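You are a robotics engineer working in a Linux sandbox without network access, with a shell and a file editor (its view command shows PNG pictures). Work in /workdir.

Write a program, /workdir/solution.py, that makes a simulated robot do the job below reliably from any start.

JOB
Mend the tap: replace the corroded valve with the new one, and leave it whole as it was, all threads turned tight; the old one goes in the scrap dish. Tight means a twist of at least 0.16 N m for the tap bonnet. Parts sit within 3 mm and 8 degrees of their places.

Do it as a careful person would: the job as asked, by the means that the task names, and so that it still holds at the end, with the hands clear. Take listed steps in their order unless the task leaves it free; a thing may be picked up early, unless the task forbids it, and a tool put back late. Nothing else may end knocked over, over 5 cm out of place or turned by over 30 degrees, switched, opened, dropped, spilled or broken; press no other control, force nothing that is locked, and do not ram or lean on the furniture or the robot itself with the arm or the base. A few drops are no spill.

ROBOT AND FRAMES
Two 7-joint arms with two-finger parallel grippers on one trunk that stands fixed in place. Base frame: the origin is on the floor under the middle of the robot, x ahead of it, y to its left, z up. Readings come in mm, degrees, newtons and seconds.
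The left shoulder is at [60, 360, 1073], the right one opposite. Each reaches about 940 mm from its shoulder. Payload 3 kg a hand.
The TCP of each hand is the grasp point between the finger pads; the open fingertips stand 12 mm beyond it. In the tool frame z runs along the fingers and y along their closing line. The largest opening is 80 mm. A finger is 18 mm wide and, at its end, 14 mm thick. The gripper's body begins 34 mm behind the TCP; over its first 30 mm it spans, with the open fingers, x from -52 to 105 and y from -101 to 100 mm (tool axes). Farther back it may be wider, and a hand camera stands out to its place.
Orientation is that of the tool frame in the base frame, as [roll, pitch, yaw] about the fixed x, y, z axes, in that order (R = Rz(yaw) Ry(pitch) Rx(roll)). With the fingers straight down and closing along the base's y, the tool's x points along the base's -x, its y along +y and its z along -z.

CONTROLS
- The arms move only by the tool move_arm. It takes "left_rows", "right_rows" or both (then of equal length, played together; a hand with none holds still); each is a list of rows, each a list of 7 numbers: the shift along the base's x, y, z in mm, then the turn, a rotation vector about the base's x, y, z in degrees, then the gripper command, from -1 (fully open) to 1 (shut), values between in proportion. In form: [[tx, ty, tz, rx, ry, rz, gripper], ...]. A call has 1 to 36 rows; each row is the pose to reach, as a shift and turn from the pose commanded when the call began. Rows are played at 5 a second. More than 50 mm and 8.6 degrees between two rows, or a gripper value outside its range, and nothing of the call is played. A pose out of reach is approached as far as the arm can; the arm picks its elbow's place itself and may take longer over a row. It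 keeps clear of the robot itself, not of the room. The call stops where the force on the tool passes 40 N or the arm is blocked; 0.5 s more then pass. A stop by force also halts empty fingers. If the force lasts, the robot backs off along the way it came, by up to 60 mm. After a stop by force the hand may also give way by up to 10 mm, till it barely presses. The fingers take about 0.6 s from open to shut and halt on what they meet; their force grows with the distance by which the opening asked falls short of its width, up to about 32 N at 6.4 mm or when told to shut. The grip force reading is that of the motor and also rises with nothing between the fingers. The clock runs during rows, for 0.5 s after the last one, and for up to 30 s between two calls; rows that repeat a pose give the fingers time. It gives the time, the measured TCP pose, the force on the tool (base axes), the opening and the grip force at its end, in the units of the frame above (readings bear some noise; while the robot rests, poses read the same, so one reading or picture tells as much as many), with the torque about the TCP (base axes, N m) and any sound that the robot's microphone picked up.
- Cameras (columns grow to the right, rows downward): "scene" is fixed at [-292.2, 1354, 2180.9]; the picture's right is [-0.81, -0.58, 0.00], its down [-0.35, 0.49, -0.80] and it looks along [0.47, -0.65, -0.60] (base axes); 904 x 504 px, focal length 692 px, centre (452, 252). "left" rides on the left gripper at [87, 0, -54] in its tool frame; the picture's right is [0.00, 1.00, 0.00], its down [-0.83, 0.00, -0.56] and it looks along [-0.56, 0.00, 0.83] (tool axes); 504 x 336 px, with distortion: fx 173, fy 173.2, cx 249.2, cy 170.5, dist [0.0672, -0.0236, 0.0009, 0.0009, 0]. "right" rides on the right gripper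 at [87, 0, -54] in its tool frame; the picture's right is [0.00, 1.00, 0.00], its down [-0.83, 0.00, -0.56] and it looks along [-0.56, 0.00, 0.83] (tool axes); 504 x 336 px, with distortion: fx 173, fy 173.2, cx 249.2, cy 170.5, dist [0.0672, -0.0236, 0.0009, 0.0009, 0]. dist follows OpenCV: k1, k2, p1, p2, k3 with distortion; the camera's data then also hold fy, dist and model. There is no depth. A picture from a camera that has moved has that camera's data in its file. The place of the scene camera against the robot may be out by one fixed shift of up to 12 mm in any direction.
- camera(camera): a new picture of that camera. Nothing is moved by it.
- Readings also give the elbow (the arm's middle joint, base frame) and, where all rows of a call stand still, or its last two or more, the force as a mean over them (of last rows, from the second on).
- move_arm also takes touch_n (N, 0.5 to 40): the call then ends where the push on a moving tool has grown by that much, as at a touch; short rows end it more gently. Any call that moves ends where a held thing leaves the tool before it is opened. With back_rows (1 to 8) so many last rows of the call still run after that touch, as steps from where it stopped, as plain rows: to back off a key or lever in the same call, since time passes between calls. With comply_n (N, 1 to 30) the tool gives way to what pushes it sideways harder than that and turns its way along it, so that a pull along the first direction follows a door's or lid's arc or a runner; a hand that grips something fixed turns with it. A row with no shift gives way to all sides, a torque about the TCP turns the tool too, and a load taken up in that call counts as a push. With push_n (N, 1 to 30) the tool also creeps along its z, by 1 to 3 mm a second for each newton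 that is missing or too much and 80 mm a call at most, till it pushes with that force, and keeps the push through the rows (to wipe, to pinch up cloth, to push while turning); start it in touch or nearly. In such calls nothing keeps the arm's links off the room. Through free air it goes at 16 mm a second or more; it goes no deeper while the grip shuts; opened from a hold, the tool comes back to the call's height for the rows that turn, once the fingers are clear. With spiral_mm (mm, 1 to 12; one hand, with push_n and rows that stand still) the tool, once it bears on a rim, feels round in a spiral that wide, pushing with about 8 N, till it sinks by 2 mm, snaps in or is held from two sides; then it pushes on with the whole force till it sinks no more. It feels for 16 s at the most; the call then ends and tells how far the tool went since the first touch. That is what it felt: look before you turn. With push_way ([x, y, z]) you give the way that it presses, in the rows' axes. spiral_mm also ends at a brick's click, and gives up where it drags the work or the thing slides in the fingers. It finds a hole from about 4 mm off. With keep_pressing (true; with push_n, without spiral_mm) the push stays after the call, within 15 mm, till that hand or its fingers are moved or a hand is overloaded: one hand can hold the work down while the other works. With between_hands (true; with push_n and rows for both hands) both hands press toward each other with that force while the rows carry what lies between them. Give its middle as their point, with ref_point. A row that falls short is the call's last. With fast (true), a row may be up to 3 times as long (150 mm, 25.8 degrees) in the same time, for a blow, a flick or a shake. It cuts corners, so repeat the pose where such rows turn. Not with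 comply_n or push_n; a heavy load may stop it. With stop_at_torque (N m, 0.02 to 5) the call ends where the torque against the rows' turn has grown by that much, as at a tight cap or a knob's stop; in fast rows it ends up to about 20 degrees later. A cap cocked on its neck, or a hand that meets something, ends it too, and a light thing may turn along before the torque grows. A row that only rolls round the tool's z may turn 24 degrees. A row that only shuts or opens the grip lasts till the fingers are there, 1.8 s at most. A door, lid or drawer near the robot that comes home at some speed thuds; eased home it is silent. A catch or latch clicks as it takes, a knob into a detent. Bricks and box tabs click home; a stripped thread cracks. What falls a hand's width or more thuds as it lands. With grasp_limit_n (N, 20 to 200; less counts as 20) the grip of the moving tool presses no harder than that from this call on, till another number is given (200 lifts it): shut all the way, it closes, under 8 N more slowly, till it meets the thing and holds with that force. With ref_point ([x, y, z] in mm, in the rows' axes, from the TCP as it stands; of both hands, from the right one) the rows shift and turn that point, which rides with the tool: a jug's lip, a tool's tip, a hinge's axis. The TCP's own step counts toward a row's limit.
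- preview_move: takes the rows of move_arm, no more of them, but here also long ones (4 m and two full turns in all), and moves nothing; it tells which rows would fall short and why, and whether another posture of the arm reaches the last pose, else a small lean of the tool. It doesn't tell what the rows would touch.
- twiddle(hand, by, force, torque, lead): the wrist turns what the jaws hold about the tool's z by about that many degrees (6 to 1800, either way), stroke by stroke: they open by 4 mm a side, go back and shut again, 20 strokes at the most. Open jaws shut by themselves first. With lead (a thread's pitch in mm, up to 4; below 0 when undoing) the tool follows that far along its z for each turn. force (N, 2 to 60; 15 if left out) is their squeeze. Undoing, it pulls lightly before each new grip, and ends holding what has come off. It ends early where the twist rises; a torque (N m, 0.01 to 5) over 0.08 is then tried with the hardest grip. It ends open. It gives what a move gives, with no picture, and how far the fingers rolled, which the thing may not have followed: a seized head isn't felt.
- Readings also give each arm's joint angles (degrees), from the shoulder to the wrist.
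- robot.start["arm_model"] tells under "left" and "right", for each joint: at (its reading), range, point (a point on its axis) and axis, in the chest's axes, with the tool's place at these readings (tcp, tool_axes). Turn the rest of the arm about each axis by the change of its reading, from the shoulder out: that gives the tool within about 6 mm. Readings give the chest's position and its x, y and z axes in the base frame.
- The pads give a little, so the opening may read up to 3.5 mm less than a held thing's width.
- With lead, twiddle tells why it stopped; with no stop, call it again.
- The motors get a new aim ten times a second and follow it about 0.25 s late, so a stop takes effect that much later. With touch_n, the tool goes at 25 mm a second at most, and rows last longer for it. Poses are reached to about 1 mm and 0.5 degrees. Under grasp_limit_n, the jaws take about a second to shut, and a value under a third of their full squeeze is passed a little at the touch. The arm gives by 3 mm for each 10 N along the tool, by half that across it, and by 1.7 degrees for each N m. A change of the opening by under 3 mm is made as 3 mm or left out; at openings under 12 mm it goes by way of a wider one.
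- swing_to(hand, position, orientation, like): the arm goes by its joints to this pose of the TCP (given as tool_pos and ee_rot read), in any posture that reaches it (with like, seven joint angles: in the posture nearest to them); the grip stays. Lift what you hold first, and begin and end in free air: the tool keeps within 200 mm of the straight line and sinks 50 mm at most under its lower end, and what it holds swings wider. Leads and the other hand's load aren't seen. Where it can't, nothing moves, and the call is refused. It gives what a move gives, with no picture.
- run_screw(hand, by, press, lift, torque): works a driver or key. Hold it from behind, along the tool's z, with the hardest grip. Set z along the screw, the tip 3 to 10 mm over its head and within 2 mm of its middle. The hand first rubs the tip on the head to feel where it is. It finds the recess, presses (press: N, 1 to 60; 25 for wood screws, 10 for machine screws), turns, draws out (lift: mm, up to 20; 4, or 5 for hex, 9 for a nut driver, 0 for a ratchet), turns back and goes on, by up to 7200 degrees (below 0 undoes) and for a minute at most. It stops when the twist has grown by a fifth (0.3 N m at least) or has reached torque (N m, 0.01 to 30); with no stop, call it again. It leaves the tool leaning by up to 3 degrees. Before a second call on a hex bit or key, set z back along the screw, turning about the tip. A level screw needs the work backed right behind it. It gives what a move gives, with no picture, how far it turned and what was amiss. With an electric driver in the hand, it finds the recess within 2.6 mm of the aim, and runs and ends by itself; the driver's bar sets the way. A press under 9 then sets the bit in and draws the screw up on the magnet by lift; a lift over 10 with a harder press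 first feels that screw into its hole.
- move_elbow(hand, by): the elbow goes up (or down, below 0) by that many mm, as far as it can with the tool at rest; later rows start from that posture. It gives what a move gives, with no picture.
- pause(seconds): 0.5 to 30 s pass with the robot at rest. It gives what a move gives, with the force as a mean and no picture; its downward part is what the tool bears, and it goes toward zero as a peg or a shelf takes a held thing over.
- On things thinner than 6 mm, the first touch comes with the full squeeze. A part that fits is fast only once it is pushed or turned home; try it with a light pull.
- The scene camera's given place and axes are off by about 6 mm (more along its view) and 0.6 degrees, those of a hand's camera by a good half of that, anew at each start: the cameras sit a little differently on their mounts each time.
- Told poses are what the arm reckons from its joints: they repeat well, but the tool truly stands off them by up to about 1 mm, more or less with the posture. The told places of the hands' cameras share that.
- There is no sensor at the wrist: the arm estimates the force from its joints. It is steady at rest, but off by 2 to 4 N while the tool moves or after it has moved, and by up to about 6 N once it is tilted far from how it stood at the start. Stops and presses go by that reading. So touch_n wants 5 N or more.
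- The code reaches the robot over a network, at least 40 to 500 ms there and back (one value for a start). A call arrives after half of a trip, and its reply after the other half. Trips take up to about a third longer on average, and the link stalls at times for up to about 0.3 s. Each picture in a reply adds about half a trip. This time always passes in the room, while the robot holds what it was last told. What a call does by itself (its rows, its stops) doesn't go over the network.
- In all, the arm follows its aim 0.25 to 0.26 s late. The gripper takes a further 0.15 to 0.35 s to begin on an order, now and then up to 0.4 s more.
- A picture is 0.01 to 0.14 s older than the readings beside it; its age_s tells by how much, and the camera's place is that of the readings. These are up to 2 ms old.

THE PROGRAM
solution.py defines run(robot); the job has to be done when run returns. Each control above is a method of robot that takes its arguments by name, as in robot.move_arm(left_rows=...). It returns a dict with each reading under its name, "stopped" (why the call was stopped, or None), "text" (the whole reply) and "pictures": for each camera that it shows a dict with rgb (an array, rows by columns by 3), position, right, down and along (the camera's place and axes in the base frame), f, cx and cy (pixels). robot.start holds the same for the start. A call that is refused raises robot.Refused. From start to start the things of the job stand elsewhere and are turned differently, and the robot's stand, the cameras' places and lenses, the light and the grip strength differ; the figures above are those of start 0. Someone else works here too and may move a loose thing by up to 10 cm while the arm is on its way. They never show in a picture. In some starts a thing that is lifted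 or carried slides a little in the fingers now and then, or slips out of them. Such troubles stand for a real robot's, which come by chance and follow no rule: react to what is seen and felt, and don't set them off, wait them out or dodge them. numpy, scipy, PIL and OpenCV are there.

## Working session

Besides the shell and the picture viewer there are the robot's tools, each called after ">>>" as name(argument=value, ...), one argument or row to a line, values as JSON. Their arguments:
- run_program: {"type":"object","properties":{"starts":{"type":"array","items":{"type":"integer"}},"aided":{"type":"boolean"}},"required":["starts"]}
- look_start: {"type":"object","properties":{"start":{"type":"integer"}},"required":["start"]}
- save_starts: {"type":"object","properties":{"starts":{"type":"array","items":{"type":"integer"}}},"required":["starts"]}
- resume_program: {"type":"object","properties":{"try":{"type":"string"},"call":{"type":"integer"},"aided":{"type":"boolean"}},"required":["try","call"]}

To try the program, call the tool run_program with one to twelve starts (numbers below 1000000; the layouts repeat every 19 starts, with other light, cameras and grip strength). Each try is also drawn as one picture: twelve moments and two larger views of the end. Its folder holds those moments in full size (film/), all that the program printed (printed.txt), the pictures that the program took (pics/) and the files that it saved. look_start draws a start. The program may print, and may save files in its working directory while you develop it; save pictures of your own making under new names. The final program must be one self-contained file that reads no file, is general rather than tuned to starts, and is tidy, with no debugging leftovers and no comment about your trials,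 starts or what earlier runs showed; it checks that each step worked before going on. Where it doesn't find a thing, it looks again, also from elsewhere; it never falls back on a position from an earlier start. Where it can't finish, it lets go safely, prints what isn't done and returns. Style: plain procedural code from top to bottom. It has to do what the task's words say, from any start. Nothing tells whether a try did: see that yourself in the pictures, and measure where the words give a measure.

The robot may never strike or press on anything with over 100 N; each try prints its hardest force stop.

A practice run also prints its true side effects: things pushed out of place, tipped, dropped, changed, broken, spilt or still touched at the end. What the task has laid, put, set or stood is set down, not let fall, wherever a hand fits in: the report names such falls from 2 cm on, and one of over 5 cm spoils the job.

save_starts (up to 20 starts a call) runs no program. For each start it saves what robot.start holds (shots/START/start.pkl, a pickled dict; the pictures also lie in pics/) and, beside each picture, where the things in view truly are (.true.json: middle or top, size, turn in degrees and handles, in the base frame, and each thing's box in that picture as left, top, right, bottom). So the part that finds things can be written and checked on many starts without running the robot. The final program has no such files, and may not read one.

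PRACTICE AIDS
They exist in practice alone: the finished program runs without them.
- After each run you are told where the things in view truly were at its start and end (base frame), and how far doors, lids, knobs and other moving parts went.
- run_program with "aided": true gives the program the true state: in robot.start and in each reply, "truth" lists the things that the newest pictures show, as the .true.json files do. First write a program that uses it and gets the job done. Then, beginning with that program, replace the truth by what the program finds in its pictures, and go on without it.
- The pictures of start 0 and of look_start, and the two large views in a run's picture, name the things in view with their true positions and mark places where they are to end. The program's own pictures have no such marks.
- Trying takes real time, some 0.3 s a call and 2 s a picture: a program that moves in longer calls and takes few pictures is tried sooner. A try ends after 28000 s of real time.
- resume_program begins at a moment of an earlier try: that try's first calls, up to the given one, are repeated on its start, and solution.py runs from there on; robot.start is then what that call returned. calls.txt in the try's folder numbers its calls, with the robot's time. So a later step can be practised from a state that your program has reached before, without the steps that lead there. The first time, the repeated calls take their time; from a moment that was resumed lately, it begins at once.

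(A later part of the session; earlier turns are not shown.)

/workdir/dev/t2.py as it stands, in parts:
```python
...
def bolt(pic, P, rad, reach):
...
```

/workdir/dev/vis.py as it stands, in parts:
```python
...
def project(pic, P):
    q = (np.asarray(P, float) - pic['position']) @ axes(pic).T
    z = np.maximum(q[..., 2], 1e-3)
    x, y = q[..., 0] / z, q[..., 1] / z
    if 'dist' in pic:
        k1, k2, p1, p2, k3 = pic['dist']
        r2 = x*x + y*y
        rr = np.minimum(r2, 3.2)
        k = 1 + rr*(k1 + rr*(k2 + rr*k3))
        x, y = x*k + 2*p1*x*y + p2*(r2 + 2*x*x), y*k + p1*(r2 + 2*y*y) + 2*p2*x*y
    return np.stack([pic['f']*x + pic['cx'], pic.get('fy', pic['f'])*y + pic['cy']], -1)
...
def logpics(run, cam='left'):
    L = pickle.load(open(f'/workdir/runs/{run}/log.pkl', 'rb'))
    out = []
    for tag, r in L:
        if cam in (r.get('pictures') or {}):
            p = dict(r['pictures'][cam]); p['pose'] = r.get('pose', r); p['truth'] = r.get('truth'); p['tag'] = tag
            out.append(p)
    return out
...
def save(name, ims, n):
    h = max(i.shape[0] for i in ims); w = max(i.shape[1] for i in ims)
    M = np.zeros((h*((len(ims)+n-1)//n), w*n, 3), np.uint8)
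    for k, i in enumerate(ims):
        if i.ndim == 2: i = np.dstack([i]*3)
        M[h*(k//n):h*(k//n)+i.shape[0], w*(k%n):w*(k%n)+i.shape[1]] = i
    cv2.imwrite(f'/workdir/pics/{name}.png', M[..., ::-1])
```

View /workdir/pics/a.png

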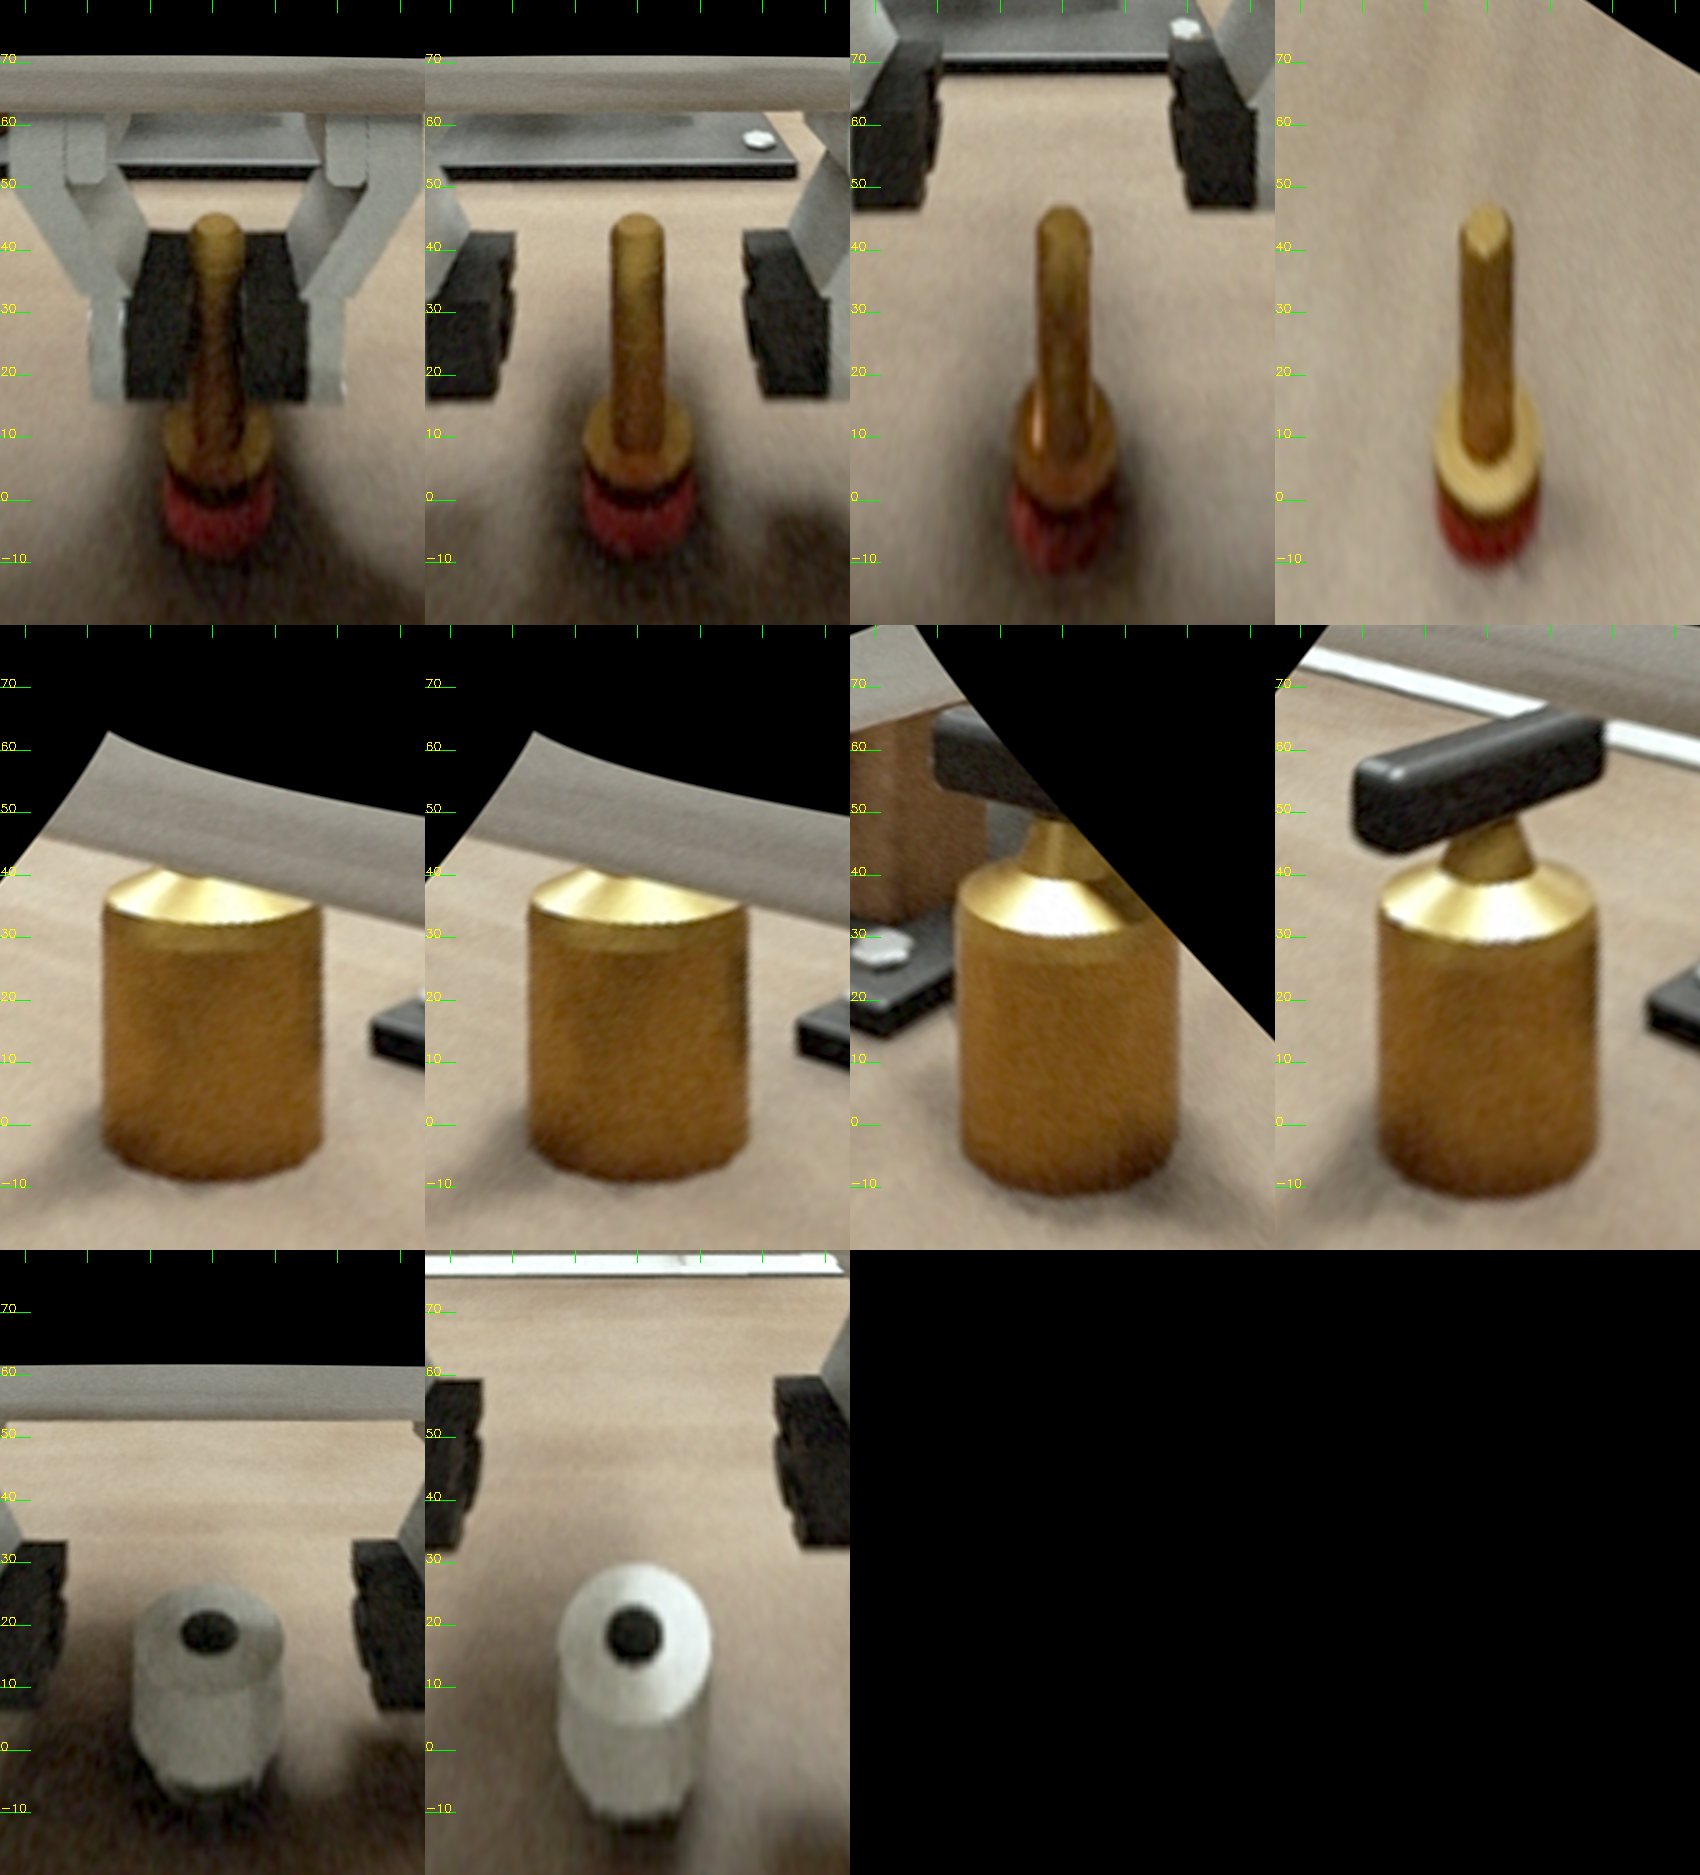

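```bash
mkdir -p /workdir/src; cd /workdir/src; cat > 1_head.py <<'E'
"""Mend the tap: swap the corroded valve for the new one, and put the old one in the scrap dish.

Lengths are in mm and angles in degrees. Unless said otherwise, places are given in the tap's
frame: the origin is on the table under the bonnet, x points away from the table's front edge,
y along the pipe toward the wooden block, and z up. A pose of the hand is [x, y, z, yaw, tilt]:
at yaw 0 the jaws close along y, and a tilt above 0 points the fingers forward.
"""
import itertools
from types import SimpleNamespace

import cv2
import numpy as np
from scipy import ndimage, optimize
from scipy.spatial.transform import Rotation


# ---------------------------------------------------------------- shapes

def drum(radius, low, high, top_radius=None):
    """Corners of an upright cylinder or cone."""
    angles = np.radians(np.arange(0, 360, 22.5))
    return np.array([[r * np.cos(a), r * np.sin(a), z]
                     for r, z in ((radius, low), (top_radius or radius, high)) for a in angles])


def box(xs, ys, zs):
    """All the points with these coordinates."""
    return np.array(list(itertools.product(xs, ys, zs)), float)


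# pieces: convex pieces with their colours. rests: the pitches at which the thing can lie.
# width: the opening that holds it. hold: the height of the TCP over its foot.
# seat: the height of its foot when put on the tap. rims: the heights at which it can catch on the way.
NEW_VALVE = SimpleNamespace(
    name='new valve', pieces=[('brass', drum(8.5, 0, 10)), ('brass', drum(4, 10, 44))],
    rests=(0, 97), height=44, width=8, hold=36, seat=58, rims=(78,))
OLD_VALVE = SimpleNamespace(
    name='corroded valve', pieces=[('green', drum(8.5, 0, 10)), ('green', drum(4, 10, 44))],
    rests=(0, 97), height=44, width=8, hold=40, seat=58, rims=(78,))
BUSH = SimpleNamespace(
    name='guide bush', pieces=[('grey', drum(8.7, 0, 7)), ('grey', drum(12, 7, 19))],
    rests=(0, 90, 180), height=19, width=24, hold=22.5, seat=71, rims=(102, 78))
BONNET = SimpleNamespace(
    name='bonnet', pieces=[('brass', drum(17.7, 0, 36)), ('brass', drum(9, 36, 52, 5)),
                           ('grey', box((-26, 26), (-6, 6), (52, 64)))],
    rests=(0, 90), height=64, width=12, hold=58, seat=76.3, rims=(102, 90, 78))
DISH = SimpleNamespace(
    name='scrap dish', pieces=[('grey', box((-54, 54), (-44, 44), (0, 22)))], rests=(0,), height=22)
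THINGS = (NEW_VALVE, OLD_VALVE, BUSH, BONNET, DISH)

TAP = [box((-38, 38), (-96, 96), (0, 11)), box((-12, 12), (-80, 102), (11, 66)),
       box((-25, 25), (45, 80), (11, 73)), drum(18, 11, 78)]
BOLTS = np.vstack([box((-28, 28), (-88, 88), (11.3,)), box((-14, 14), (62,), (71.3,))])
BOLT_RADII = (5.3, 5.3, 5.3, 5.3, 4.2, 4.2)
TIGHT_TOP = 134          # top of the bonnet's handle when it is screwed home
PITCH = 1.5
TABLE_RANGE = (660, 820)  # heights over the floor at which the table is looked for
TALLEST = 280            # nothing on the table is taller

# The hand without its fingers, in the tool frame: body, side box, camera and wrist.
HAND = np.vstack([box((-22, 0, 22), np.linspace(-102, 102, 13), (-34,)),
                  box((-32, 32), np.linspace(-102, 102, 13), (-70, -105)),
                  box((-54,), (-16, 0, 16), (-40, -88)),
                  box((50, 70, 90), (-16, 0, 16), (-46,)), box((108,), (-16, 0, 16), (-70,)),
                  drum(90, -110, -150), drum(60, -200, -260)])

# The map of the table has one cell a millimetre.
MAP_X, MAP_Y = np.arange(-380, 260), np.arange(-520, 560)
MAP_CORNER = np.array([MAP_X[0], MAP_Y[0]])

now = SimpleNamespace()


class Stuck(Exception):
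    """The job cannot go on."""


def spin(yaw, pitch=0):
    return Rotation.from_euler('ZY', [yaw, pitch], degrees=True)


def heading(yaw):
    return np.array([np.cos(np.radians(yaw)), np.sin(np.radians(yaw))])


def to_base(points, frame=None):
    frame = now.frame if frame is None else frame
    return np.asarray(points, float) @ spin(frame[3]).as_matrix().T + frame[:3]


def from_base(points):
    return (np.asarray(points, float) - now.frame[:3]) @ spin(now.frame[3]).as_matrix()


def placed(thing, place):
    """The pieces of a thing that rests on the table with its middle over place = [x, y, yaw, pitch]."""
    turn = spin(place[2], place[3]).as_matrix()
    pieces = [(corners - [0, 0, thing.height / 2]) @ turn.T for _, corners in thing.pieces]
    shift = np.array([place[0], place[1], -min(piece[:, 2].min() for piece in pieces)])
    return [piece + shift for piece in pieces]


def obstacles(but=None):
    """The pieces of the tap and of the loose things whose place is known."""
    pieces = TAP + [drum(27 if now.stack > 110 else 13, 78, now.stack)]
    for thing in THINGS:
        if thing is not but and thing.name in now.places:
            pieces += placed(thing, now.places[thing.name])
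    return pieces

E
cat > 2_see.py <<'E'

# ---------------------------------------------------------------- pictures

def camera_of(picture, mount=None):
    """Place and axes of a hand camera in the base frame, corrected for how it sits on its mount."""
    mount = now.mount if mount is None else mount
    axes = np.array([picture['right'], picture['down'], picture['along']], float)
    return (picture['position'] + mount[:3] @ axes,
            Rotation.from_rotvec(mount[3:], degrees=True).as_matrix().T @ axes)


def project(picture, points, mount=None):
    """Pixels of points in the base frame."""
    origin, axes = camera_of(picture, mount)
    local = (points - origin) @ axes.T
    depth = np.maximum(local[..., 2], 1e-3)
    x, y = local[..., 0] / depth, local[..., 1] / depth
    k1, k2, p1, p2, k3 = picture['dist']
    r2 = np.minimum(x * x + y * y, 3.2)
    scale = 1 + r2 * (k1 + r2 * (k2 + r2 * k3))
    x, y = (x * scale + 2 * p1 * x * y + p2 * (r2 + 2 * x * x),
            y * scale + 2 * p2 * x * y + p1 * (r2 + 2 * y * y))
    return np.stack([picture['f'] * x + picture['cx'], picture['fy'] * y + picture['cy']], -1)


def sample(image, pixels):
    pixels = np.clip(pixels, -10, 10000).astype(np.float32)
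    return cv2.remap(image, pixels[..., 0], pixels[..., 1], cv2.INTER_LINEAR)


def unhidden(picture):
    """1 where the picture isn't taken up by the open hand, else 0."""
    rows, columns = np.indices(picture['rgb'].shape[:2])
    below, aside = rows - picture['cy'], abs(columns - picture['cx'])
    return ((below < 32) | (below < 115) & (aside < 52)).astype(np.float32)


def spot_tap(picture):
    """The frame [x, y, z, yaw] whose pattern of bolts stands out best in a picture, and its score."""
    blue = np.log(picture['rgb'][..., 2].astype(np.float32) + 25)
    red = np.log(picture['rgb'][..., 0].astype(np.float32) + 25)
    spots = cv2.GaussianBlur(blue, (0, 0), 1) - cv2.GaussianBlur(blue, (0, 0), 2.2)
    spots *= unhidden(picture)
    peaks = np.argwhere((spots == ndimage.maximum_filter(spots, 5)) & (spots > 0.02))
    peaks = peaks[np.argsort(-spots[tuple(peaks.T)])[:250], ::-1].astype(float)
    if len(peaks) < 2:
        return None, 0
    matrix = np.array([[picture['f'], 0, picture['cx']], [0, picture['fy'], picture['cy']], [0, 0, 1]])
    origin, axes = camera_of(picture)
    flat = cv2.undistortPoints(peaks[:, None], matrix, np.array(picture['dist'], float))[:, 0]
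    rays = np.c_[flat, np.ones(len(flat))] @ axes
    rays = rays[rays[:, 2] < -0.5]
    rays /= -rays[:, 2:]

    # Any two spots may be the bolts at the ends of a long side: their distance then gives the height.
    first, second = np.nonzero(~np.eye(len(rays), dtype=bool))
    along = rays[second] - rays[first]
    depth = (BOLTS[1, 1] - BOLTS[0, 1]) / np.linalg.norm(along, axis=1)
    table = origin[2] - depth - BOLTS[0, 2]
    keep = (table > TABLE_RANGE[0]) & (table < TABLE_RANGE[1])
    if not keep.any():
        return None, 0
    y = np.tile(along[keep] / np.linalg.norm(along[keep], axis=1)[:, None], (2, 1))
    x = np.cross(y, [0, 0, 1])
    corners = np.tile(origin + rays[first[keep]] * depth[keep, None], (2, 1))
    sides = np.repeat(BOLTS[[0, 2], 0], keep.sum())[:, None]
    middles = corners - sides * x - BOLTS[0, 1] * y - [0, 0, BOLTS[0, 2]]

    def at(image, points):
        points = (middles[:, None] + points[:, :1] * x[:, None] + points[:, 1:2] * y[:, None]
                  + points[:, 2:] * [0, 0, 1])
        return sample(image, project(picture, points))

    bolts = np.clip(at(ndimage.maximum_filter(spots, 3), BOLTS) / 0.08, 0, 1).mean(1)
    warmth = cv2.GaussianBlur(red - blue, (0, 0), 1)
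    around = np.median(at(warmth, np.vstack([box((-52, 52), (-70, -35, 0, 35, 70), (0,)),
                                             box((-25, 25), (-112, 112), (0,))])), axis=1)[:, None]
    plate = np.clip((around - at(warmth, box((-27, 27), (-70, -50, -30, 30), (10,)))) / 0.1, 0, 1).mean(1)
    brass = np.clip((at(warmth, box((0,), (-50, -30, 0, 30), (58,))) - around) / 0.3, 0, 1).mean(1)
    scores = 0.5 * bolts + 0.25 * plate + 0.25 * brass
    best = scores.argmax()
    return np.array([*middles[best], np.degrees(np.arctan2(x[best, 1], x[best, 0]))]), scores[best]


def find_bolt(picture, number, reach):
    """The pixel of a bolt that lies within reach of where it should, or None."""
    radius, cell = BOLT_RADII[number], 0.5
    inner = np.arange(-radius - 3, radius + 3 + cell / 2, cell)
    outer = inner[0] - reach + cell * np.arange(len(inner) + round(2 * reach / cell))
    pixels = project(picture, to_base(BOLTS[number] + box(outer, outer, (0,)))).reshape(len(outer), -1, 2)
    if sample(unhidden(picture), pixels).min() < 1:
        return None
    distance = np.hypot(*np.meshgrid(inner, inner))
    disc = np.clip((radius - distance) / 2 + 0.5, 0, 1).astype(np.float32)
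    match = cv2.matchTemplate(sample(picture['rgb'][..., 2].astype(np.float32), pixels), disc,
                              cv2.TM_CCOEFF_NORMED, mask=(distance <= radius + 3).astype(np.float32))
    match = np.nan_to_num(match, posinf=0, neginf=0)
    i, j = np.unravel_index(match.argmax(), match.shape)
    if min(i, j) == 0 or max(i, j) == len(match) - 1 or match[i, j] < 0.8:
        return None
    peak = [k + (c - a) / 2 / max(2 * b - a - c, 1e-6)
            for k, (a, b, c) in ((i, match[i - 1:i + 2, j]), (j, match[i, j - 1:j + 2]))]
    return project(picture, to_base(BOLTS[number] + [peak[0] * cell - reach, peak[1] * cell - reach, 0]))


def calibrate(pictures, felt=False):
    """Fit the tap's frame and the camera's mount to the bolts; tell how many bolts fit.

    With felt, the height of the frame is known by touch and stays."""
    for reach in (10, 5, 3):
        found = [(picture, number, find_bolt(picture, number, reach))
                 for picture in pictures for number in range(len(BOLTS))]
        found = [bolt for bolt in found if bolt[2] is not None]
        if len(found) < 3:
            return 0
        start = np.r_[now.frame, np.zeros(6)]
        weights = [0, 0, 10 if felt else 0, 0] + [0.08] * 3 + [0.7] * 3

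        def errors(guess):
            points = to_base(BOLTS, guess[:4])
            return np.concatenate([project(picture, points[number], guess[4:]) - pixel
                                   for picture, number, pixel in found] + [weights * (guess - start)])

        fit = optimize.least_squares(errors, np.r_[now.frame, now.mount], loss='soft_l1', f_scale=0.5)
        now.frame, now.mount = fit.x[:4], fit.x[4:]
    return int((np.linalg.norm(fit.fun[:-10].reshape(-1, 2), axis=1) < 1.5).sum())


def top_view(picture):
    """A picture as it falls on the table's map: where it shows wood, and how brass, grey or green it is."""
    logs = np.log(cv2.GaussianBlur(picture['rgb'].astype(np.float32), (0, 0), 0.7) + 6)
    cells = np.stack(np.broadcast_arrays(MAP_X[:, None], MAP_Y, 0), -1)
    pixels = project(picture, to_base(cells))
    seen = sample(unhidden(picture), pixels) > 0.99
    red, warm = sample(logs[..., 0] - logs[..., 1], pixels), sample(logs[..., 0] - logs[..., 2], pixels)
    bare = seen & (abs(cells[..., 0] + 100) < 50) & (abs(cells[..., 1] - 50) < 300)
    if now.wood is None or bare.sum() > 15000:
        now.wood = np.median(red[bare]), np.median(warm[bare])
    red, warm = red - now.wood[0], warm - now.wood[1]
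    return SimpleNamespace(
        eye=from_base(camera_of(picture)[0]), seen=seen,
        wood=(warm > -0.1) & (warm < 0.25) & (red < 0.13),
        brass=np.clip((warm - 0.25) / 0.35, 0, 1),
        grey=np.clip((-warm - 0.06) / 0.1, 0, 1),
        green=np.clip((-red - 0.3) / 0.2, 0, 1))


def cast(view, points):
    """Where points appear on the table, seen from the camera."""
    return view.eye[:2] + (points[:, :2] - view.eye[:2]) * view.eye[2] / np.maximum(view.eye[2] - points[:, 2:], 10)


def paint(mask, corner, outline, value=1):
    hull = cv2.convexHull(np.round((outline - corner)[:, ::-1] * 16).astype(np.int32))
    cv2.fillConvexPoly(mask, hull, value, shift=4)


def in_sight(view, but=None):
    """The cells of the map that a view shows and no known thing covers."""
    covered = np.zeros(view.seen.shape, np.uint8)
    for piece in obstacles(but):
        paint(covered, MAP_CORNER, cast(view, piece))
    return view.seen & (cv2.dilate(covered, np.ones((9, 9), np.uint8)) == 0)


def likeness(thing, place, view, sight):
    """How well a thing at this place accounts for the colours in and round its outline, 0 to 1."""
    outlines = [cast(view, piece) for piece in placed(thing, place)]
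    rim = 12 if thing is DISH else 5
    low = np.floor(np.vstack(outlines).min(0)).astype(int) - rim - MAP_CORNER
    high = np.ceil(np.vstack(outlines).max(0)).astype(int) + rim + 1 - MAP_CORNER
    if (low < 0).any() or (high > sight.shape).any():
        return 0
    window = np.s_[low[0]:high[0], low[1]:high[1]]
    labels = np.zeros(high - low, np.uint8)
    for number, outline in enumerate(outlines):
        paint(labels, MAP_CORNER + low, outline, number + 1)
    colours = [getattr(view, colour)[window] for colour, _ in thing.pieces]
    inside = (labels > 0) & sight[window]
    around = (cv2.dilate(labels, np.ones((2 * rim + 1,) * 2, np.uint8)) > 0) & (labels == 0) & sight[window]
    hits = sum(colour[inside & (labels == number + 1)].sum() for number, colour in enumerate(colours))
    hidden = (labels > 0).sum() - inside.sum()
    return hits / (inside.sum() + hidden / 2 + colours[0][around].sum())


def climb(score, place, steps):
    """Go uphill from a place in ever smaller steps."""
    place, best = np.array(place, float), score(place)
    for scale in (1, 0.5, 0.25, 0.125):
        for _ in range(12):
            tries = [place + sign * scale * step for step in np.diag(steps) if step.any() for sign in (1, -1)]
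            scores = [score(other) for other in tries]
            if max(scores) <= best:
                break
            place, best = tries[np.argmax(scores)], max(scores)
    return best, place


def find(thing, view):
    """The place at which a view best shows a thing, and how well."""
    sight = in_sight(view, thing)
    colour, corners = thing.pieces[0]
    size = int(np.ptp(corners[:, 1]))
    shown = (getattr(view, colour) * sight).astype(np.float32)
    blobs = cv2.blur(shown, (size, size)) - cv2.blur(shown, (size * 2 + 15, size * 2 + 15))
    blobs[~now.table] = 0
    best = 0, None
    for _ in range(4):
        cell = np.array(np.unravel_index(blobs.argmax(), blobs.shape))
        if blobs[tuple(cell)] < 0.12:
            break
        cv2.circle(blobs, (int(cell[1]), int(cell[0])), size + 15, 0, -1)
        middle = corners[:, 2].mean()
        xy = view.eye[:2] + (cell + MAP_CORNER - view.eye[:2]) * (1 - middle / view.eye[2])
        for pitch in thing.rests:
            lying = 45 < pitch < 135
            yaws = range(0, 360, 30) if lying else range(0, 180, 20) if thing in (BONNET, DISH) else (0,)
            offset = (thing.height / 2 - middle) * lying

            def score(place):
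                return likeness(thing, place, view, sight)

            start = max(([*xy + offset * heading(yaw), yaw, pitch] for yaw in yaws), key=score)
            fit = climb(score, start, [4, 4, 12 * (len(yaws) > 1), 0])
            if fit[0] > best[0] and now.table[tuple(np.round(fit[1][:2]).astype(int) - MAP_CORNER)]:
                best = fit
    return best


def map_table(views):
    """Note the bare table, the foot of the leaflets behind it, and where things may lie."""
    wood, grey = np.zeros((2, len(MAP_X), len(MAP_Y)), bool)
    for view in views:
        sight = in_sight(view)
        wood |= sight & view.wood
        grey |= sight & (view.grey > 0.5)
    wood = cv2.morphologyEx(wood.astype(np.uint8), cv2.MORPH_OPEN, np.ones((9, 9), np.uint8))
    paper = cv2.morphologyEx((grey & (wood == 0)).astype(np.uint8), cv2.MORPH_OPEN, np.ones((15, 15), np.uint8))
    paper[MAP_X < 35] = 0
    paper[-1] = 1
    foot = MAP_X[paper.argmax(0)]
    now.wall = ndimage.minimum_filter1d(foot, 61).astype(float)
    wood[MAP_X[:, None] > now.wall] = 0
    labels, _ = ndimage.label(wood)
    bare = labels == 1 + np.bincount(labels.ravel())[1:].argmax()
    table = np.zeros(bare.shape, np.uint8)
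    paint(table, 0, np.argwhere(bare))
    now.table = (table > 0) & (MAP_X[:, None] < now.wall)
    now.inland = cv2.distanceTransform(np.pad(now.table, 1).astype(np.uint8), cv2.DIST_L2, 5)[1:-1, 1:-1]

E
cd ../dev; cat > lib.py <<'E'
import sys,glob,json,pickle,time
from vis import save, logpics, start
exec(''.join(open(f).read() for f in sorted(glob.glob('/workdir/src/[0-9]_*.py'))))
def reset():
    now.frame=np.array([0,0,740,0.]); now.mount=np.zeros(6); now.wood=None; now.places={}; now.stack=134
    now.table=np.broadcast_to((MAP_X<160)[:,None],(len(MAP_X),len(MAP_Y))); now.wall=np.full(len(MAP_Y),50.)
def true0(s):
    return {t['name']:t for f in glob.glob(f'/workdir/shots/{s%19}/pics/*.true.json') for t in json.load(open(f))['things']}
E
cat > t7.py <<'E'
from lib import *
sets=[(s,start(s)['pictures'][h],h) for s in range(19) for h in ('left','right')]+[(s,p,'s%d'%k) for s in (22,23,31,36) for k,p in enumerate(logpics(f'016_start{s}')[1:4])]
for s,p,h in sets:
    reset(); t=true0(s)['tap bonnet']; t0=time.time()
    f,q=spot_tap(p)
    if f is None: print(s,h,'none'); continue
    e=f-[*t['centre'][:2],740,t['yaw']+90]; now.frame=f; n=calibrate([p]); e2=now.frame-[*t['centre'][:2],740,t['yaw']+90]
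    print(s,h,'%.2f'%q,np.round(e).astype(int),n,np.round(e2).astype(int), '' if abs(e[:2]).max()<25 and abs(e[3])<10 else 'WRONG','%.1f'%(time.time()-t0))
E
python t7.py
```

```text
0 left 0.97 [  89  -11  -59 -110] 0 [  89  -11  -59 -110] WRONG 0.1
0 right 0.86 [ 5 -3 -6  0] 4 [ 2 -6  1  0]  0.1
1 left 0.87 [ 43 -12 -52   5] 5 [ 1  0 -2  0] WRONG 0.2
1 right 0.88 [ 11  -6 -16 -22] 0 [ 11  -6 -16 -22] WRONG 0.1
2 left 0.90 [ 50 -28 -13 -92] 0 [ 50 -28 -13 -92] WRONG 0.1
2 right 0.95 [-13 -12  21  -2] 4 [-12  -3   6   0]  0.2
3 left 0.84 [147 -32  18 178] 0 [147 -32  18 178] WRONG 0.1
3 right 0.80 [ 153 -121  -51  175] 0 [ 153 -121  -51  175] WRONG 0.1
4 left 0.89 [ 44 -51 -42 -85] 0 [ 44 -51 -42 -85] WRONG 0.1
4 right 0.94 [  6  34 -61   8] 0 [  6  34 -61   8] WRONG 0.1
5 left 0.90 [ 207 -343  -50 -166] 0 [ 207 -343  -50 -166] WRONG 0.1
5 right 0.94 [ -2  30 -39   6] 0 [ -2  30 -39   6] WRONG 0.1
6 left 0.88 [ 15 -24 -57   9] 0 [ 15 -24 -57   9]  0.1
6 right 0.88 [ 129 -252  -44   -3] 0 [ 129 -252  -44   -3] WRONG 0.1
7 left 0.86 [ 22  -3 -25  10] 6 [-3 -1 -2  0] WRONG 0.2
7 right 0.94 [ 17  19 -35   2] 0 [ 17  19 -35   2]  0.1
8 left 0.84 [ 72 -41 -59 -57] 0 [ 72 -41 -59 -57] WRONG 0.1
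8 right 0.94 [ 34  23 -77 -23] 0 [ 34  23 -77 -23] WRONG 0.1
9 left 0.87 [ 16 -10 -30   0] 5 [ 0  0 -1  0]  0.1
9 right 0.88 [ -1 -14  15   1] 5 [ 6 -6  7 -1]  0.1
10 left 0.91 [ 31 -22 -56  11] 0 [ 31 -22 -56  11] WRONG 0.1
10 right 0.93 [-7 -1  1  0] 5 [-7  1  2  0]  0.1
11 left 0.82 [ 75 -34 -67 -91] 0 [ 75 -34 -67 -91] WRONG 0.1
11 right 0.91 [ 41  -2 -58 176] 0 [ 41  -2 -58 176] WRONG 0.1
12 left 0.90 [-4  0  3 -1] 5 [-3 -1  2  0]  0.1
12 right 0.94 [ 25  24 -57  -9] 0 [ 25  24 -57  -9]  0.1
13 left 0.86 [  -3   19  -15 -175] 0 [  -3   19  -15 -175] WRONG 0.1
13 right 0.87 [ 177 -240  -23  -13] 0 [ 177 -240  -23  -13] WRONG 0.1
14 left 0.83 [ 55 -31 -72  14] 0 [ 55 -31 -72  14] WRONG 0.1
14 right 0.93 [ -6 -21  17 -14] 0 [ -6 -21  17 -14] WRONG 0.1
15 left 0.81 [  39  -21  -57 -176] 3 [   8   11    9 -181] WRONG 0.1
15 right 0.93 [  1  14 -40   9] 0 [  1  14 -40   9]  0.1
16 left 0.90 [  77  -99  -67 -112] 0 [  77  -99  -67 -112] WRONG 0.1
16 right 0.86 [ 151 -314  -25  -12] 0 [ 151 -314  -25  -12] WRONG 0.1
17 left 0.82 [  42   -3  -66 -156] 0 [  42   -3  -66 -156] WRONG 0.1
17 right 0.90 [-33 -32  36  -6] 5 [-2 -3  6  0] WRONG 0.1
18 left 0.90 [  22   -1   -8 -153] 0 [  22   -1   -8 -153] WRONG 0.1
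18 right 0.88 [-13 -45  34 -15] 0 [-13 -45  34 -15] WRONG 0.1
22 s0 0.88 [-1 -7 -7  0] 6 [-1 -2  3  0]  0.1
22 s1 0.97 [-10  -3 -22   6] 0 [ -9  -2 -10   4]  0.1
22 s2 0.79 [ 128 -107  -79  174] 0 [ 128 -107  -79  174] WRONG 0.1
23 s0 0.82 [-427   38   74 -107] 0 [-427   38   74 -107] WRONG 0.1
23 s1 0.77 [-123 -285   20   -1] 0 [-123 -285   20   -1] WRONG 0.1
23 s2 0.94 [-2 -4  3  0] 5 [-1 -1  3  0]  0.2
31 s0 0.79 [-229   84   17 -179] 0 [-229   84   17 -179] WRONG 0.1
31 s1 0.76 [ 154 -157  -54  167] 0 [ 154 -157  -54  167] WRONG 0.1
31 s2 0.95 [-5 -6  0 -1] 6 [-3 -2  5  0]  0.1
36 s0 0.75 [-504  -57   10  155] 0 [-504  -57   10  155] WRONG 0.1
36 s1 0.72 [ -41 -133   33  127] 0 [ -41 -133   33  127] WRONG 0.1
36 s2 0.87 [-3  1  5 -1] 5 [-2  2  8  0]  0.1
```

```bash
cd /workdir/src; python - <<'E'
s=open('2_see.py').read()
a=s.index("    bolts = np.clip(at(ndimage"); b=s.index("    best = scores.argmax()")
s=s[:a]+'''    def stronger(image, points, others, by):
        return np.clip((at(image, points) - at(image, others)) / by, 0, 1)

    long, short = box((-1, 1), (-70, -50, -30, -10, 10, 30, 50, 70), (10,)), box((-15, 0, 15), (-1, 1), (10,))
    rim = np.vstack([long * [31, 1, 1], short * [1, 90, 1]])
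    outside = np.vstack([long * [47, 1, 1], short * [1, 106, 1]])
    pipe = box((0,), (-55, -40, -25, 0, 25), (58,))
    edge = stronger(red, outside, rim, 0.4).mean(1)
    bolts = np.minimum(stronger(blue, BOLTS[:4], BOLTS[:4] * [1, 0.86, 1], 0.3),
                       stronger(blue, BOLTS[:4], BOLTS[:4] * [0.55, 1, 1], 0.3)).mean(1)
    block = np.clip(at(ndimage.maximum_filter(spots, 3), BOLTS[4:]) / 0.08, 0, 1).mean(1)
    brass = np.clip((at(red - blue, pipe) - np.median(at(red - blue, outside), axis=1)[:, None]) / 0.3, 0, 1).mean(1)
    scores = 0.4 * edge + 0.3 * bolts + 0.15 * block + 0.15 * brass
'''+s[b:]
open('2_see.py','w').write(s)
E
cd ../dev; python t7.py
```

```text
0 left 0.74 [ 3 -1 -2  0] 4 [1 1 3 0]  0.2
0 right 0.74 [ -15  -15   19 -177] 0 [ -15  -15   19 -177] WRONG 0.1
1 left 0.82 [-3  6  2  0] 5 [ 1  0 -2  0]  0.2
1 right 0.89 [-2  2 -3 -1] 5 [-4 -2  5  0]  0.1
2 left 0.78 [   4  -10  -10 -174] 0 [  24  -16  -40 -178] WRONG 0.2
2 right 0.83 [-11  -6   7   0] 4 [-12  -3   6   0]  0.2
3 left 0.63 [215 -65  61 -64] 0 [215 -65  61 -64] WRONG 0.2
3 right 0.69 [284 196  29 -16] 0 [284 196  29 -16] WRONG 0.1
4 left 0.78 [ -7  -7  -6 185] 0 [-13 -28 -31 183] WRONG 0.2
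4 right 0.87 [-1  0  6  0] 4 [0 1 5 0]  0.2
5 left 0.87 [ 2 -2  5  0] 6 [ 1 -5  3  0]  0.2
5 right 0.85 [-4  0  5  0] 4 [-4 -1  7  0]  0.2
6 left 0.78 [   0  -16  -25 -174] 0 [  -9   -4  -12 -174] WRONG 0.2
6 right 0.82 [-2  0 -6 -1] 5 [-4 -2 -1  0]  0.2
7 left 0.86 [ 0 -3 -8  0] 6 [-3 -1 -2  0]  0.2
7 right 0.85 [-2  2 -1  0] 5 [-4  0  3  0]  0.2
8 left 0.80 [ 2 -2 -5  0] 5 [-3  2  3  0]  0.2
8 right 0.92 [-7 -1  4 -1] 5 [-7 -1  5  0]  0.1
9 left 0.73 [ 2  0 -6  0] 5 [ 0  0 -1  0]  0.1
9 right 0.80 [ 17  -6   9 172] 3 [  6 -28  27 174] WRONG 0.2
10 left 0.79 [-3  1 -2  4] 4 [1 3 0 1]  0.2
10 right 0.87 [-7 -1  1  0] 5 [-7  1  2  0]  0.2
11 left 0.68 [   2   -8  -23 -172] 0 [  19  -20  -39 -176] WRONG 0.1
11 right 0.80 [ 6 -6 -1  0] 4 [ 3 -6  3  0]  0.2
12 left 0.82 [-4  0  3 -1] 5 [-3 -1  2  0]  0.2
12 right 0.90 [ 3 -3 10 -1] 4 [1 1 7 0]  0.2
13 left 0.81 [-3 10  9  0] 5 [2 2 5 1]  0.2
13 right 0.65 [  -3    0  -12 -172] 0 [  -3    0  -12 -172] WRONG 0.1
14 left 0.80 [-1 -3 -2 -1] 5 [ 0 -4 -1  0]  0.2
14 right 0.86 [ 0  1  4 -1] 5 [-2  1  7  0]  0.2
15 left 0.76 [11  4 -6  0] 5 [10  3 -3  0]  0.1
15 right 0.94 [ 1 -6 -2 -1] 4 [ 0 -3 -1  0]  0.2
16 left 0.83 [-6  6 11  0] 5 [ 0 -2  4  0]  0.2
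16 right 0.77 [  -2    5  -14 -172] 0 [  -2    5  -14 -172] WRONG 0.1
17 left 0.74 [  -4  -13  -12 -174] 0 [  -4  -13  -12 -174] WRONG 0.2
17 right 0.79 [-33 -32  36  -6] 5 [-2 -3  6  0] WRONG 0.2
18 left 0.86 [ 1  0  4 -1] 5 [1 1 5 0]  0.2
18 right 0.84 [-1 -2  1 -1] 4 [-4 -2  4  0]  0.2
22 s0 0.86 [-2 -2  3  1] 6 [-1 -2  3  0]  0.2
22 s1 0.82 [-2 -4  2  0] 6 [ 0 -2  3  0]  0.2
22 s2 0.59 [238  78 -74 -29] 0 [238  78 -74 -29] WRONG 0.1
23 s0 0.60 [-452  -29   16   72] 0 [-452  -29   16   72] WRONG 0.1
23 s1 0.59 [ 102 -187  -25  204] 0 [ 102 -187  -25  204] WRONG 0.1
23 s2 0.74 [-2 -4  3  0] 5 [-1 -1  3  0]  0.2
31 s0 0.59 [-238   68  -17  172] 0 [-238   68  -17  172] WRONG 0.1
31 s1 0.52 [-250 -144   25   95] 0 [-250 -144   25   95] WRONG 0.1
31 s2 0.77 [-6 -3 10  0] 6 [-3 -2  5  0]  0.2
36 s0 0.53 [-515  183   -3   18] 0 [-515  183   -3   18] WRONG 0.1
36 s1 0.59 [-247 -236  -30 -164] 0 [-247 -236  -30 -164] WRONG 0.1
36 s2 0.64 [-3  1  5 -1] 5 [-2  2  8  0]  0.2
```

```bash
cd /workdir/src; python - <<'E'
s=open('2_see.py').read()
s=s.replace('''def spot_tap(picture):
    """The frame [x, y, z, yaw] whose pattern of bolts stands out best in a picture, and its score."""''','''def tap_guesses(picture):
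    """The frames [x, y, z, yaw] that look most like the tap's plate in a picture."""''')
s=s.replace("        return None, 0\n","        return []\n")
s=s.replace("keep = (table > TABLE_RANGE[0]) & (table < TABLE_RANGE[1])","keep = (table > TABLE_RANGE[0]) & (table < TABLE_RANGE[1]) & (along[:, 1] > 0)")
a=s.index("    best = scores.argmax()"); b=s.index("def find_bolt")
s=s[:a]+'''    return [np.array([*middles[k], np.degrees(np.arctan2(x[k, 1], x[k, 0]))])
            for k in np.argsort(-scores)[:6] if scores[k] > 0.55]


'''+s[b:]
s=s.replace('''def top_view(picture):''','''def spot_tap(picture):
    """Set the frame to the tap, if the picture shows it with at least four of its bolts."""
    best = 3, now.frame
    for frame in tap_guesses(picture):
        now.frame, now.mount = frame, np.zeros(6)
        count = calibrate([picture])
        if count > best[0]:
            best = count, now.frame
    now.frame, now.mount = best[1], np.zeros(6)
    return best[0] > 3


def top_view(picture):''')
open('2_see.py','w').write(s)
E
cd ../dev; cat > t7.py <<'E'
from lib import *
sets=[(s,start(s)['pictures'][h],h) for s in range(19) for h in ('left','right')]+[(s,p,'s%d'%k) for s in (22,23,31,36) for k,p in enumerate(logpics(f'016_start{s}')[1:4])]
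o=[]
for s,p,h in sets:
    reset(); t=true0(s)['tap bonnet']; t0=time.time()
    if not spot_tap(p): o.append(f'{s}{h}:none'); continue
    e=now.frame-[*t['centre'][:2],740,t['yaw']+90]
    o.append(f"{s}{h}:{np.linalg.norm(e[:3]):.0f}"+('' if abs(e[:2]).max()<25 and abs(e[3])<10 else 'WRONG'))
print(*o)
E
time python t7.py
cat > t8.py <<'E'
from lib import *
ims=[]
for s in (22,23,31,36):
    P=logpics(f'016_start{s}')[1:]; reset(); T=true0(s); t=T['tap bonnet']
    k=1 if s==22 else 2
    spot_tap(P[k]); use=[P[k],P[3],P[4],P[5],P[9]]
    n=calibrate(use); print(s,n,np.round(now.frame-[*t['centre'][:2],740,t['yaw']+90],1),np.round(now.mount,1))
    now.frame[2]=740; n=calibrate(use,True); print(s,n,np.round(now.frame-[*t['centre'][:2],740,t['yaw']+90],1),np.round(now.mount,1))
    t0=time.time(); V=[top_view(p) for p in use]; print('t',time.time()-t0)
    for thing in (DISH,NEW_VALVE):
        if thing is NEW_VALVE: map_table(V)
        tr=[x for p in P for x in p['truth'] if x['name']==thing.name][0]
        R=[]
        for v in V:
            t0=time.time(); q,pl=find(thing,v); R.append((q,pl))
            print('  ',thing.name,'%.2f'%q,None if pl is None else (np.round(to_base([*pl[:2],0])[:2]-tr['centre'][:2],1),np.round(pl[2:])),'%.1fs'%(time.time()-t0))
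        now.places[thing.name]=max(R,key=lambda r:r[0])[1]
    v=V[0]; im=np.dstack([v.brass,v.wood*.5,v.grey])*255*(in_sight(v)*.6+.4)[...,None]; im=im.astype(np.uint8)
    m=np.dstack([np.clip(now.inland*2,0,255),now.table*100,now.table*0]).astype(np.uint8)
    for j in range(len(MAP_Y)): m[int(now.wall[j]-MAP_X[0]),j]=255; im[int(now.wall[j]-MAP_X[0]),j]=255
    ims+=[cv2.resize(i[::-1,::-1],None,fx=.6,fy=.6,interpolation=cv2.INTER_AREA) for i in (im,m)]
save('a',ims,2)
E
python t8.py
```

```text
0left:3 0right:6 1left:3 1right:7 2left:5 2right:13 3left:none 3right:none 4left:8 4right:5 5left:6 5right:8 6left:6 6right:4 7left:4 7right:5 8left:5 8right:9 9left:1 9right:11 10left:3 10right:7 11left:5 11right:8 12left:4 12right:7 13left:5 13right:none 14left:4 14right:7 15left:11 15right:4 16left:4 16right:11 17left:4 17right:7 18left:5 18right:6 22s0:4 22s1:3 22s2:none 23s0:none 23s1:none 23s2:3 31s0:none 31s1:none 31s2:6 36s0:none 36s1:none 36s2:8
22 25 [-0.8 -0.4  0.8 -0.1] [-0.3  0.2  1.4 -0.1  0.3  0.2]
22 25 [-0.8 -0.4  0.  -0.2] [-0.2 -0.3  2.  -0.1  0.3  0.2]
t 0.36250948905944824
   scrap dish 0.82 (array([115.9, 672.1]), array([0., 0.])) 0.1s
   scrap dish 0.94 (array([ 0. , -1.2]), array([90.,  0.])) 0.1s
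   scrap dish 0.87 (array([-0.3, -4.3]), array([90.,  0.])) 0.1s
   scrap dish 0.76 (array([122.7, 114.3]), array([98.,  0.])) 0.1s
   scrap dish 0.92 (array([-1.3, -5.5]), array([89.,  0.])) 0.1s
   new valve 0.31 (array([-1.5, -3.6]), array([0., 0.])) 0.0s
   new valve 0.66 (array([ -23.8, -443.3]), array([168.,  97.])) 0.1s
   new valve 0.00 None 0.0s
   new valve 0.00 None 0.0s
   new valve 0.47 (array([-1.9,  0.4]), array([0., 0.])) 0.0s
23 24 [0.2 0.2 0.  0. ] [ 0.1 -0.5  2.7 -0.2  0.3  0.1]
23 24 [0.2 0.2 0.  0. ] [ 0.1 -0.5  2.7 -0.2  0.3  0.1]
t 0.31391191482543945
   scrap dish 0.96 (array([ 0.8, -1.4]), array([40.,  0.])) 0.1s
   scrap dish 0.93 (array([-0.3, -2. ]), array([40.,  0.])) 0.1s
   scrap dish 0.48 (array([ 16.2, -12.3]), array([112.,   0.])) 0.1s
   scrap dish 0.77 (array([269.7, -34.6]), array([89.,  0.])) 0.1s
   scrap dish 0.87 (array([-2.8, -4.2]), array([40.,  0.])) 0.1s
   new valve 0.48 (array([-248.7, -146.5]), array([186.,  97.])) 0.1s
   new valve 0.74 (array([0.2, 1.7]), array([0., 0.])) 0.1s
   new valve 0.80 (array([0.5, 1.9]), array([0., 0.])) 0.0s
   new valve 0.77 (array([0.7, 1.2]), array([0., 0.])) 0.0s
   new valve 0.58 (array([-118.7,  242. ]), array([87., 97.])) 0.1s
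31 25 [-1.1 -0.3  1.   0.1] [ 0.9  1.8  4.4 -0.1  0.2  0. ]
31 25 [-1.1 -0.3  0.   0.2] [ 0.8  1.1  5.1 -0.1  0.2  0. ]
t 0.23691511154174805
   scrap dish 0.94 (array([-0.7, -1.4]), array([126.,   0.])) 0.1s
   scrap dish 0.84 (array([257.1, 417.9]), array([91.,  0.])) 0.1s
   scrap dish 0.63 (array([ 214.3, -210.4]), array([112.,   0.])) 0.1s
   scrap dish 0.75 (array([278.6,  26.1]), array([0., 0.])) 0.1s
   scrap dish 0.78 (array([-3. , 10.3]), array([32.,  0.])) 0.1s
   new valve 0.76 (array([-0.4,  0.7]), array([0., 0.])) 0.1s
   new valve 0.84 (array([ 0.1, -0.3]), array([0., 0.])) 0.1s
   new valve 0.83 (array([-0.4,  0.7]), array([0., 0.])) 0.0s
   new valve 0.00 None 0.0s
   new valve 0.73 (array([ -0.4, -15.3]), array([270.,  97.])) 0.1s
36 24 [-1.   0.3  0.7 -0.1] [-3.1  0.5  5.   0.   0.2 -0. ]
36 24 [-1.   0.3  0.  -0.1] [-3.1  0.   5.5 -0.   0.2 -0. ]
t 0.23836922645568848
   scrap dish 0.94 (array([ 0.1, -1.2]), array([58.,  0.])) 0.1s
   scrap dish 0.95 (array([-0.1, -0.1]), array([58.,  0.])) 0.1s
   scrap dish 0.92 (array([-1.4, -0.7]), array([58.,  0.])) 0.1s
   scrap dish 0.70 (array([211.7,   3.4]), array([100.,   0.])) 0.1s
   scrap dish 0.77 (array([224.1, 112.8]), array([89.,  0.])) 0.1s
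   new valve 0.22 (array([-1.4, -0.1]), array([0., 0.])) 0.0s
   new valve 0.63 (array([  -7.7, -335.2]), array([357.,  97.])) 0.1s
   new valve 0.76 (array([10.4, -5.5]), array([333.,  97.])) 0.0s
   new valve 0.53 (array([-4.4,  0.6]), array([0., 0.])) 0.0s
   new valve 0.79 (array([  5. , -13.6]), array([296.,  97.])) 0.1s
real	0m15.877s
user	0m15.319s
sys	0m0.598s
```

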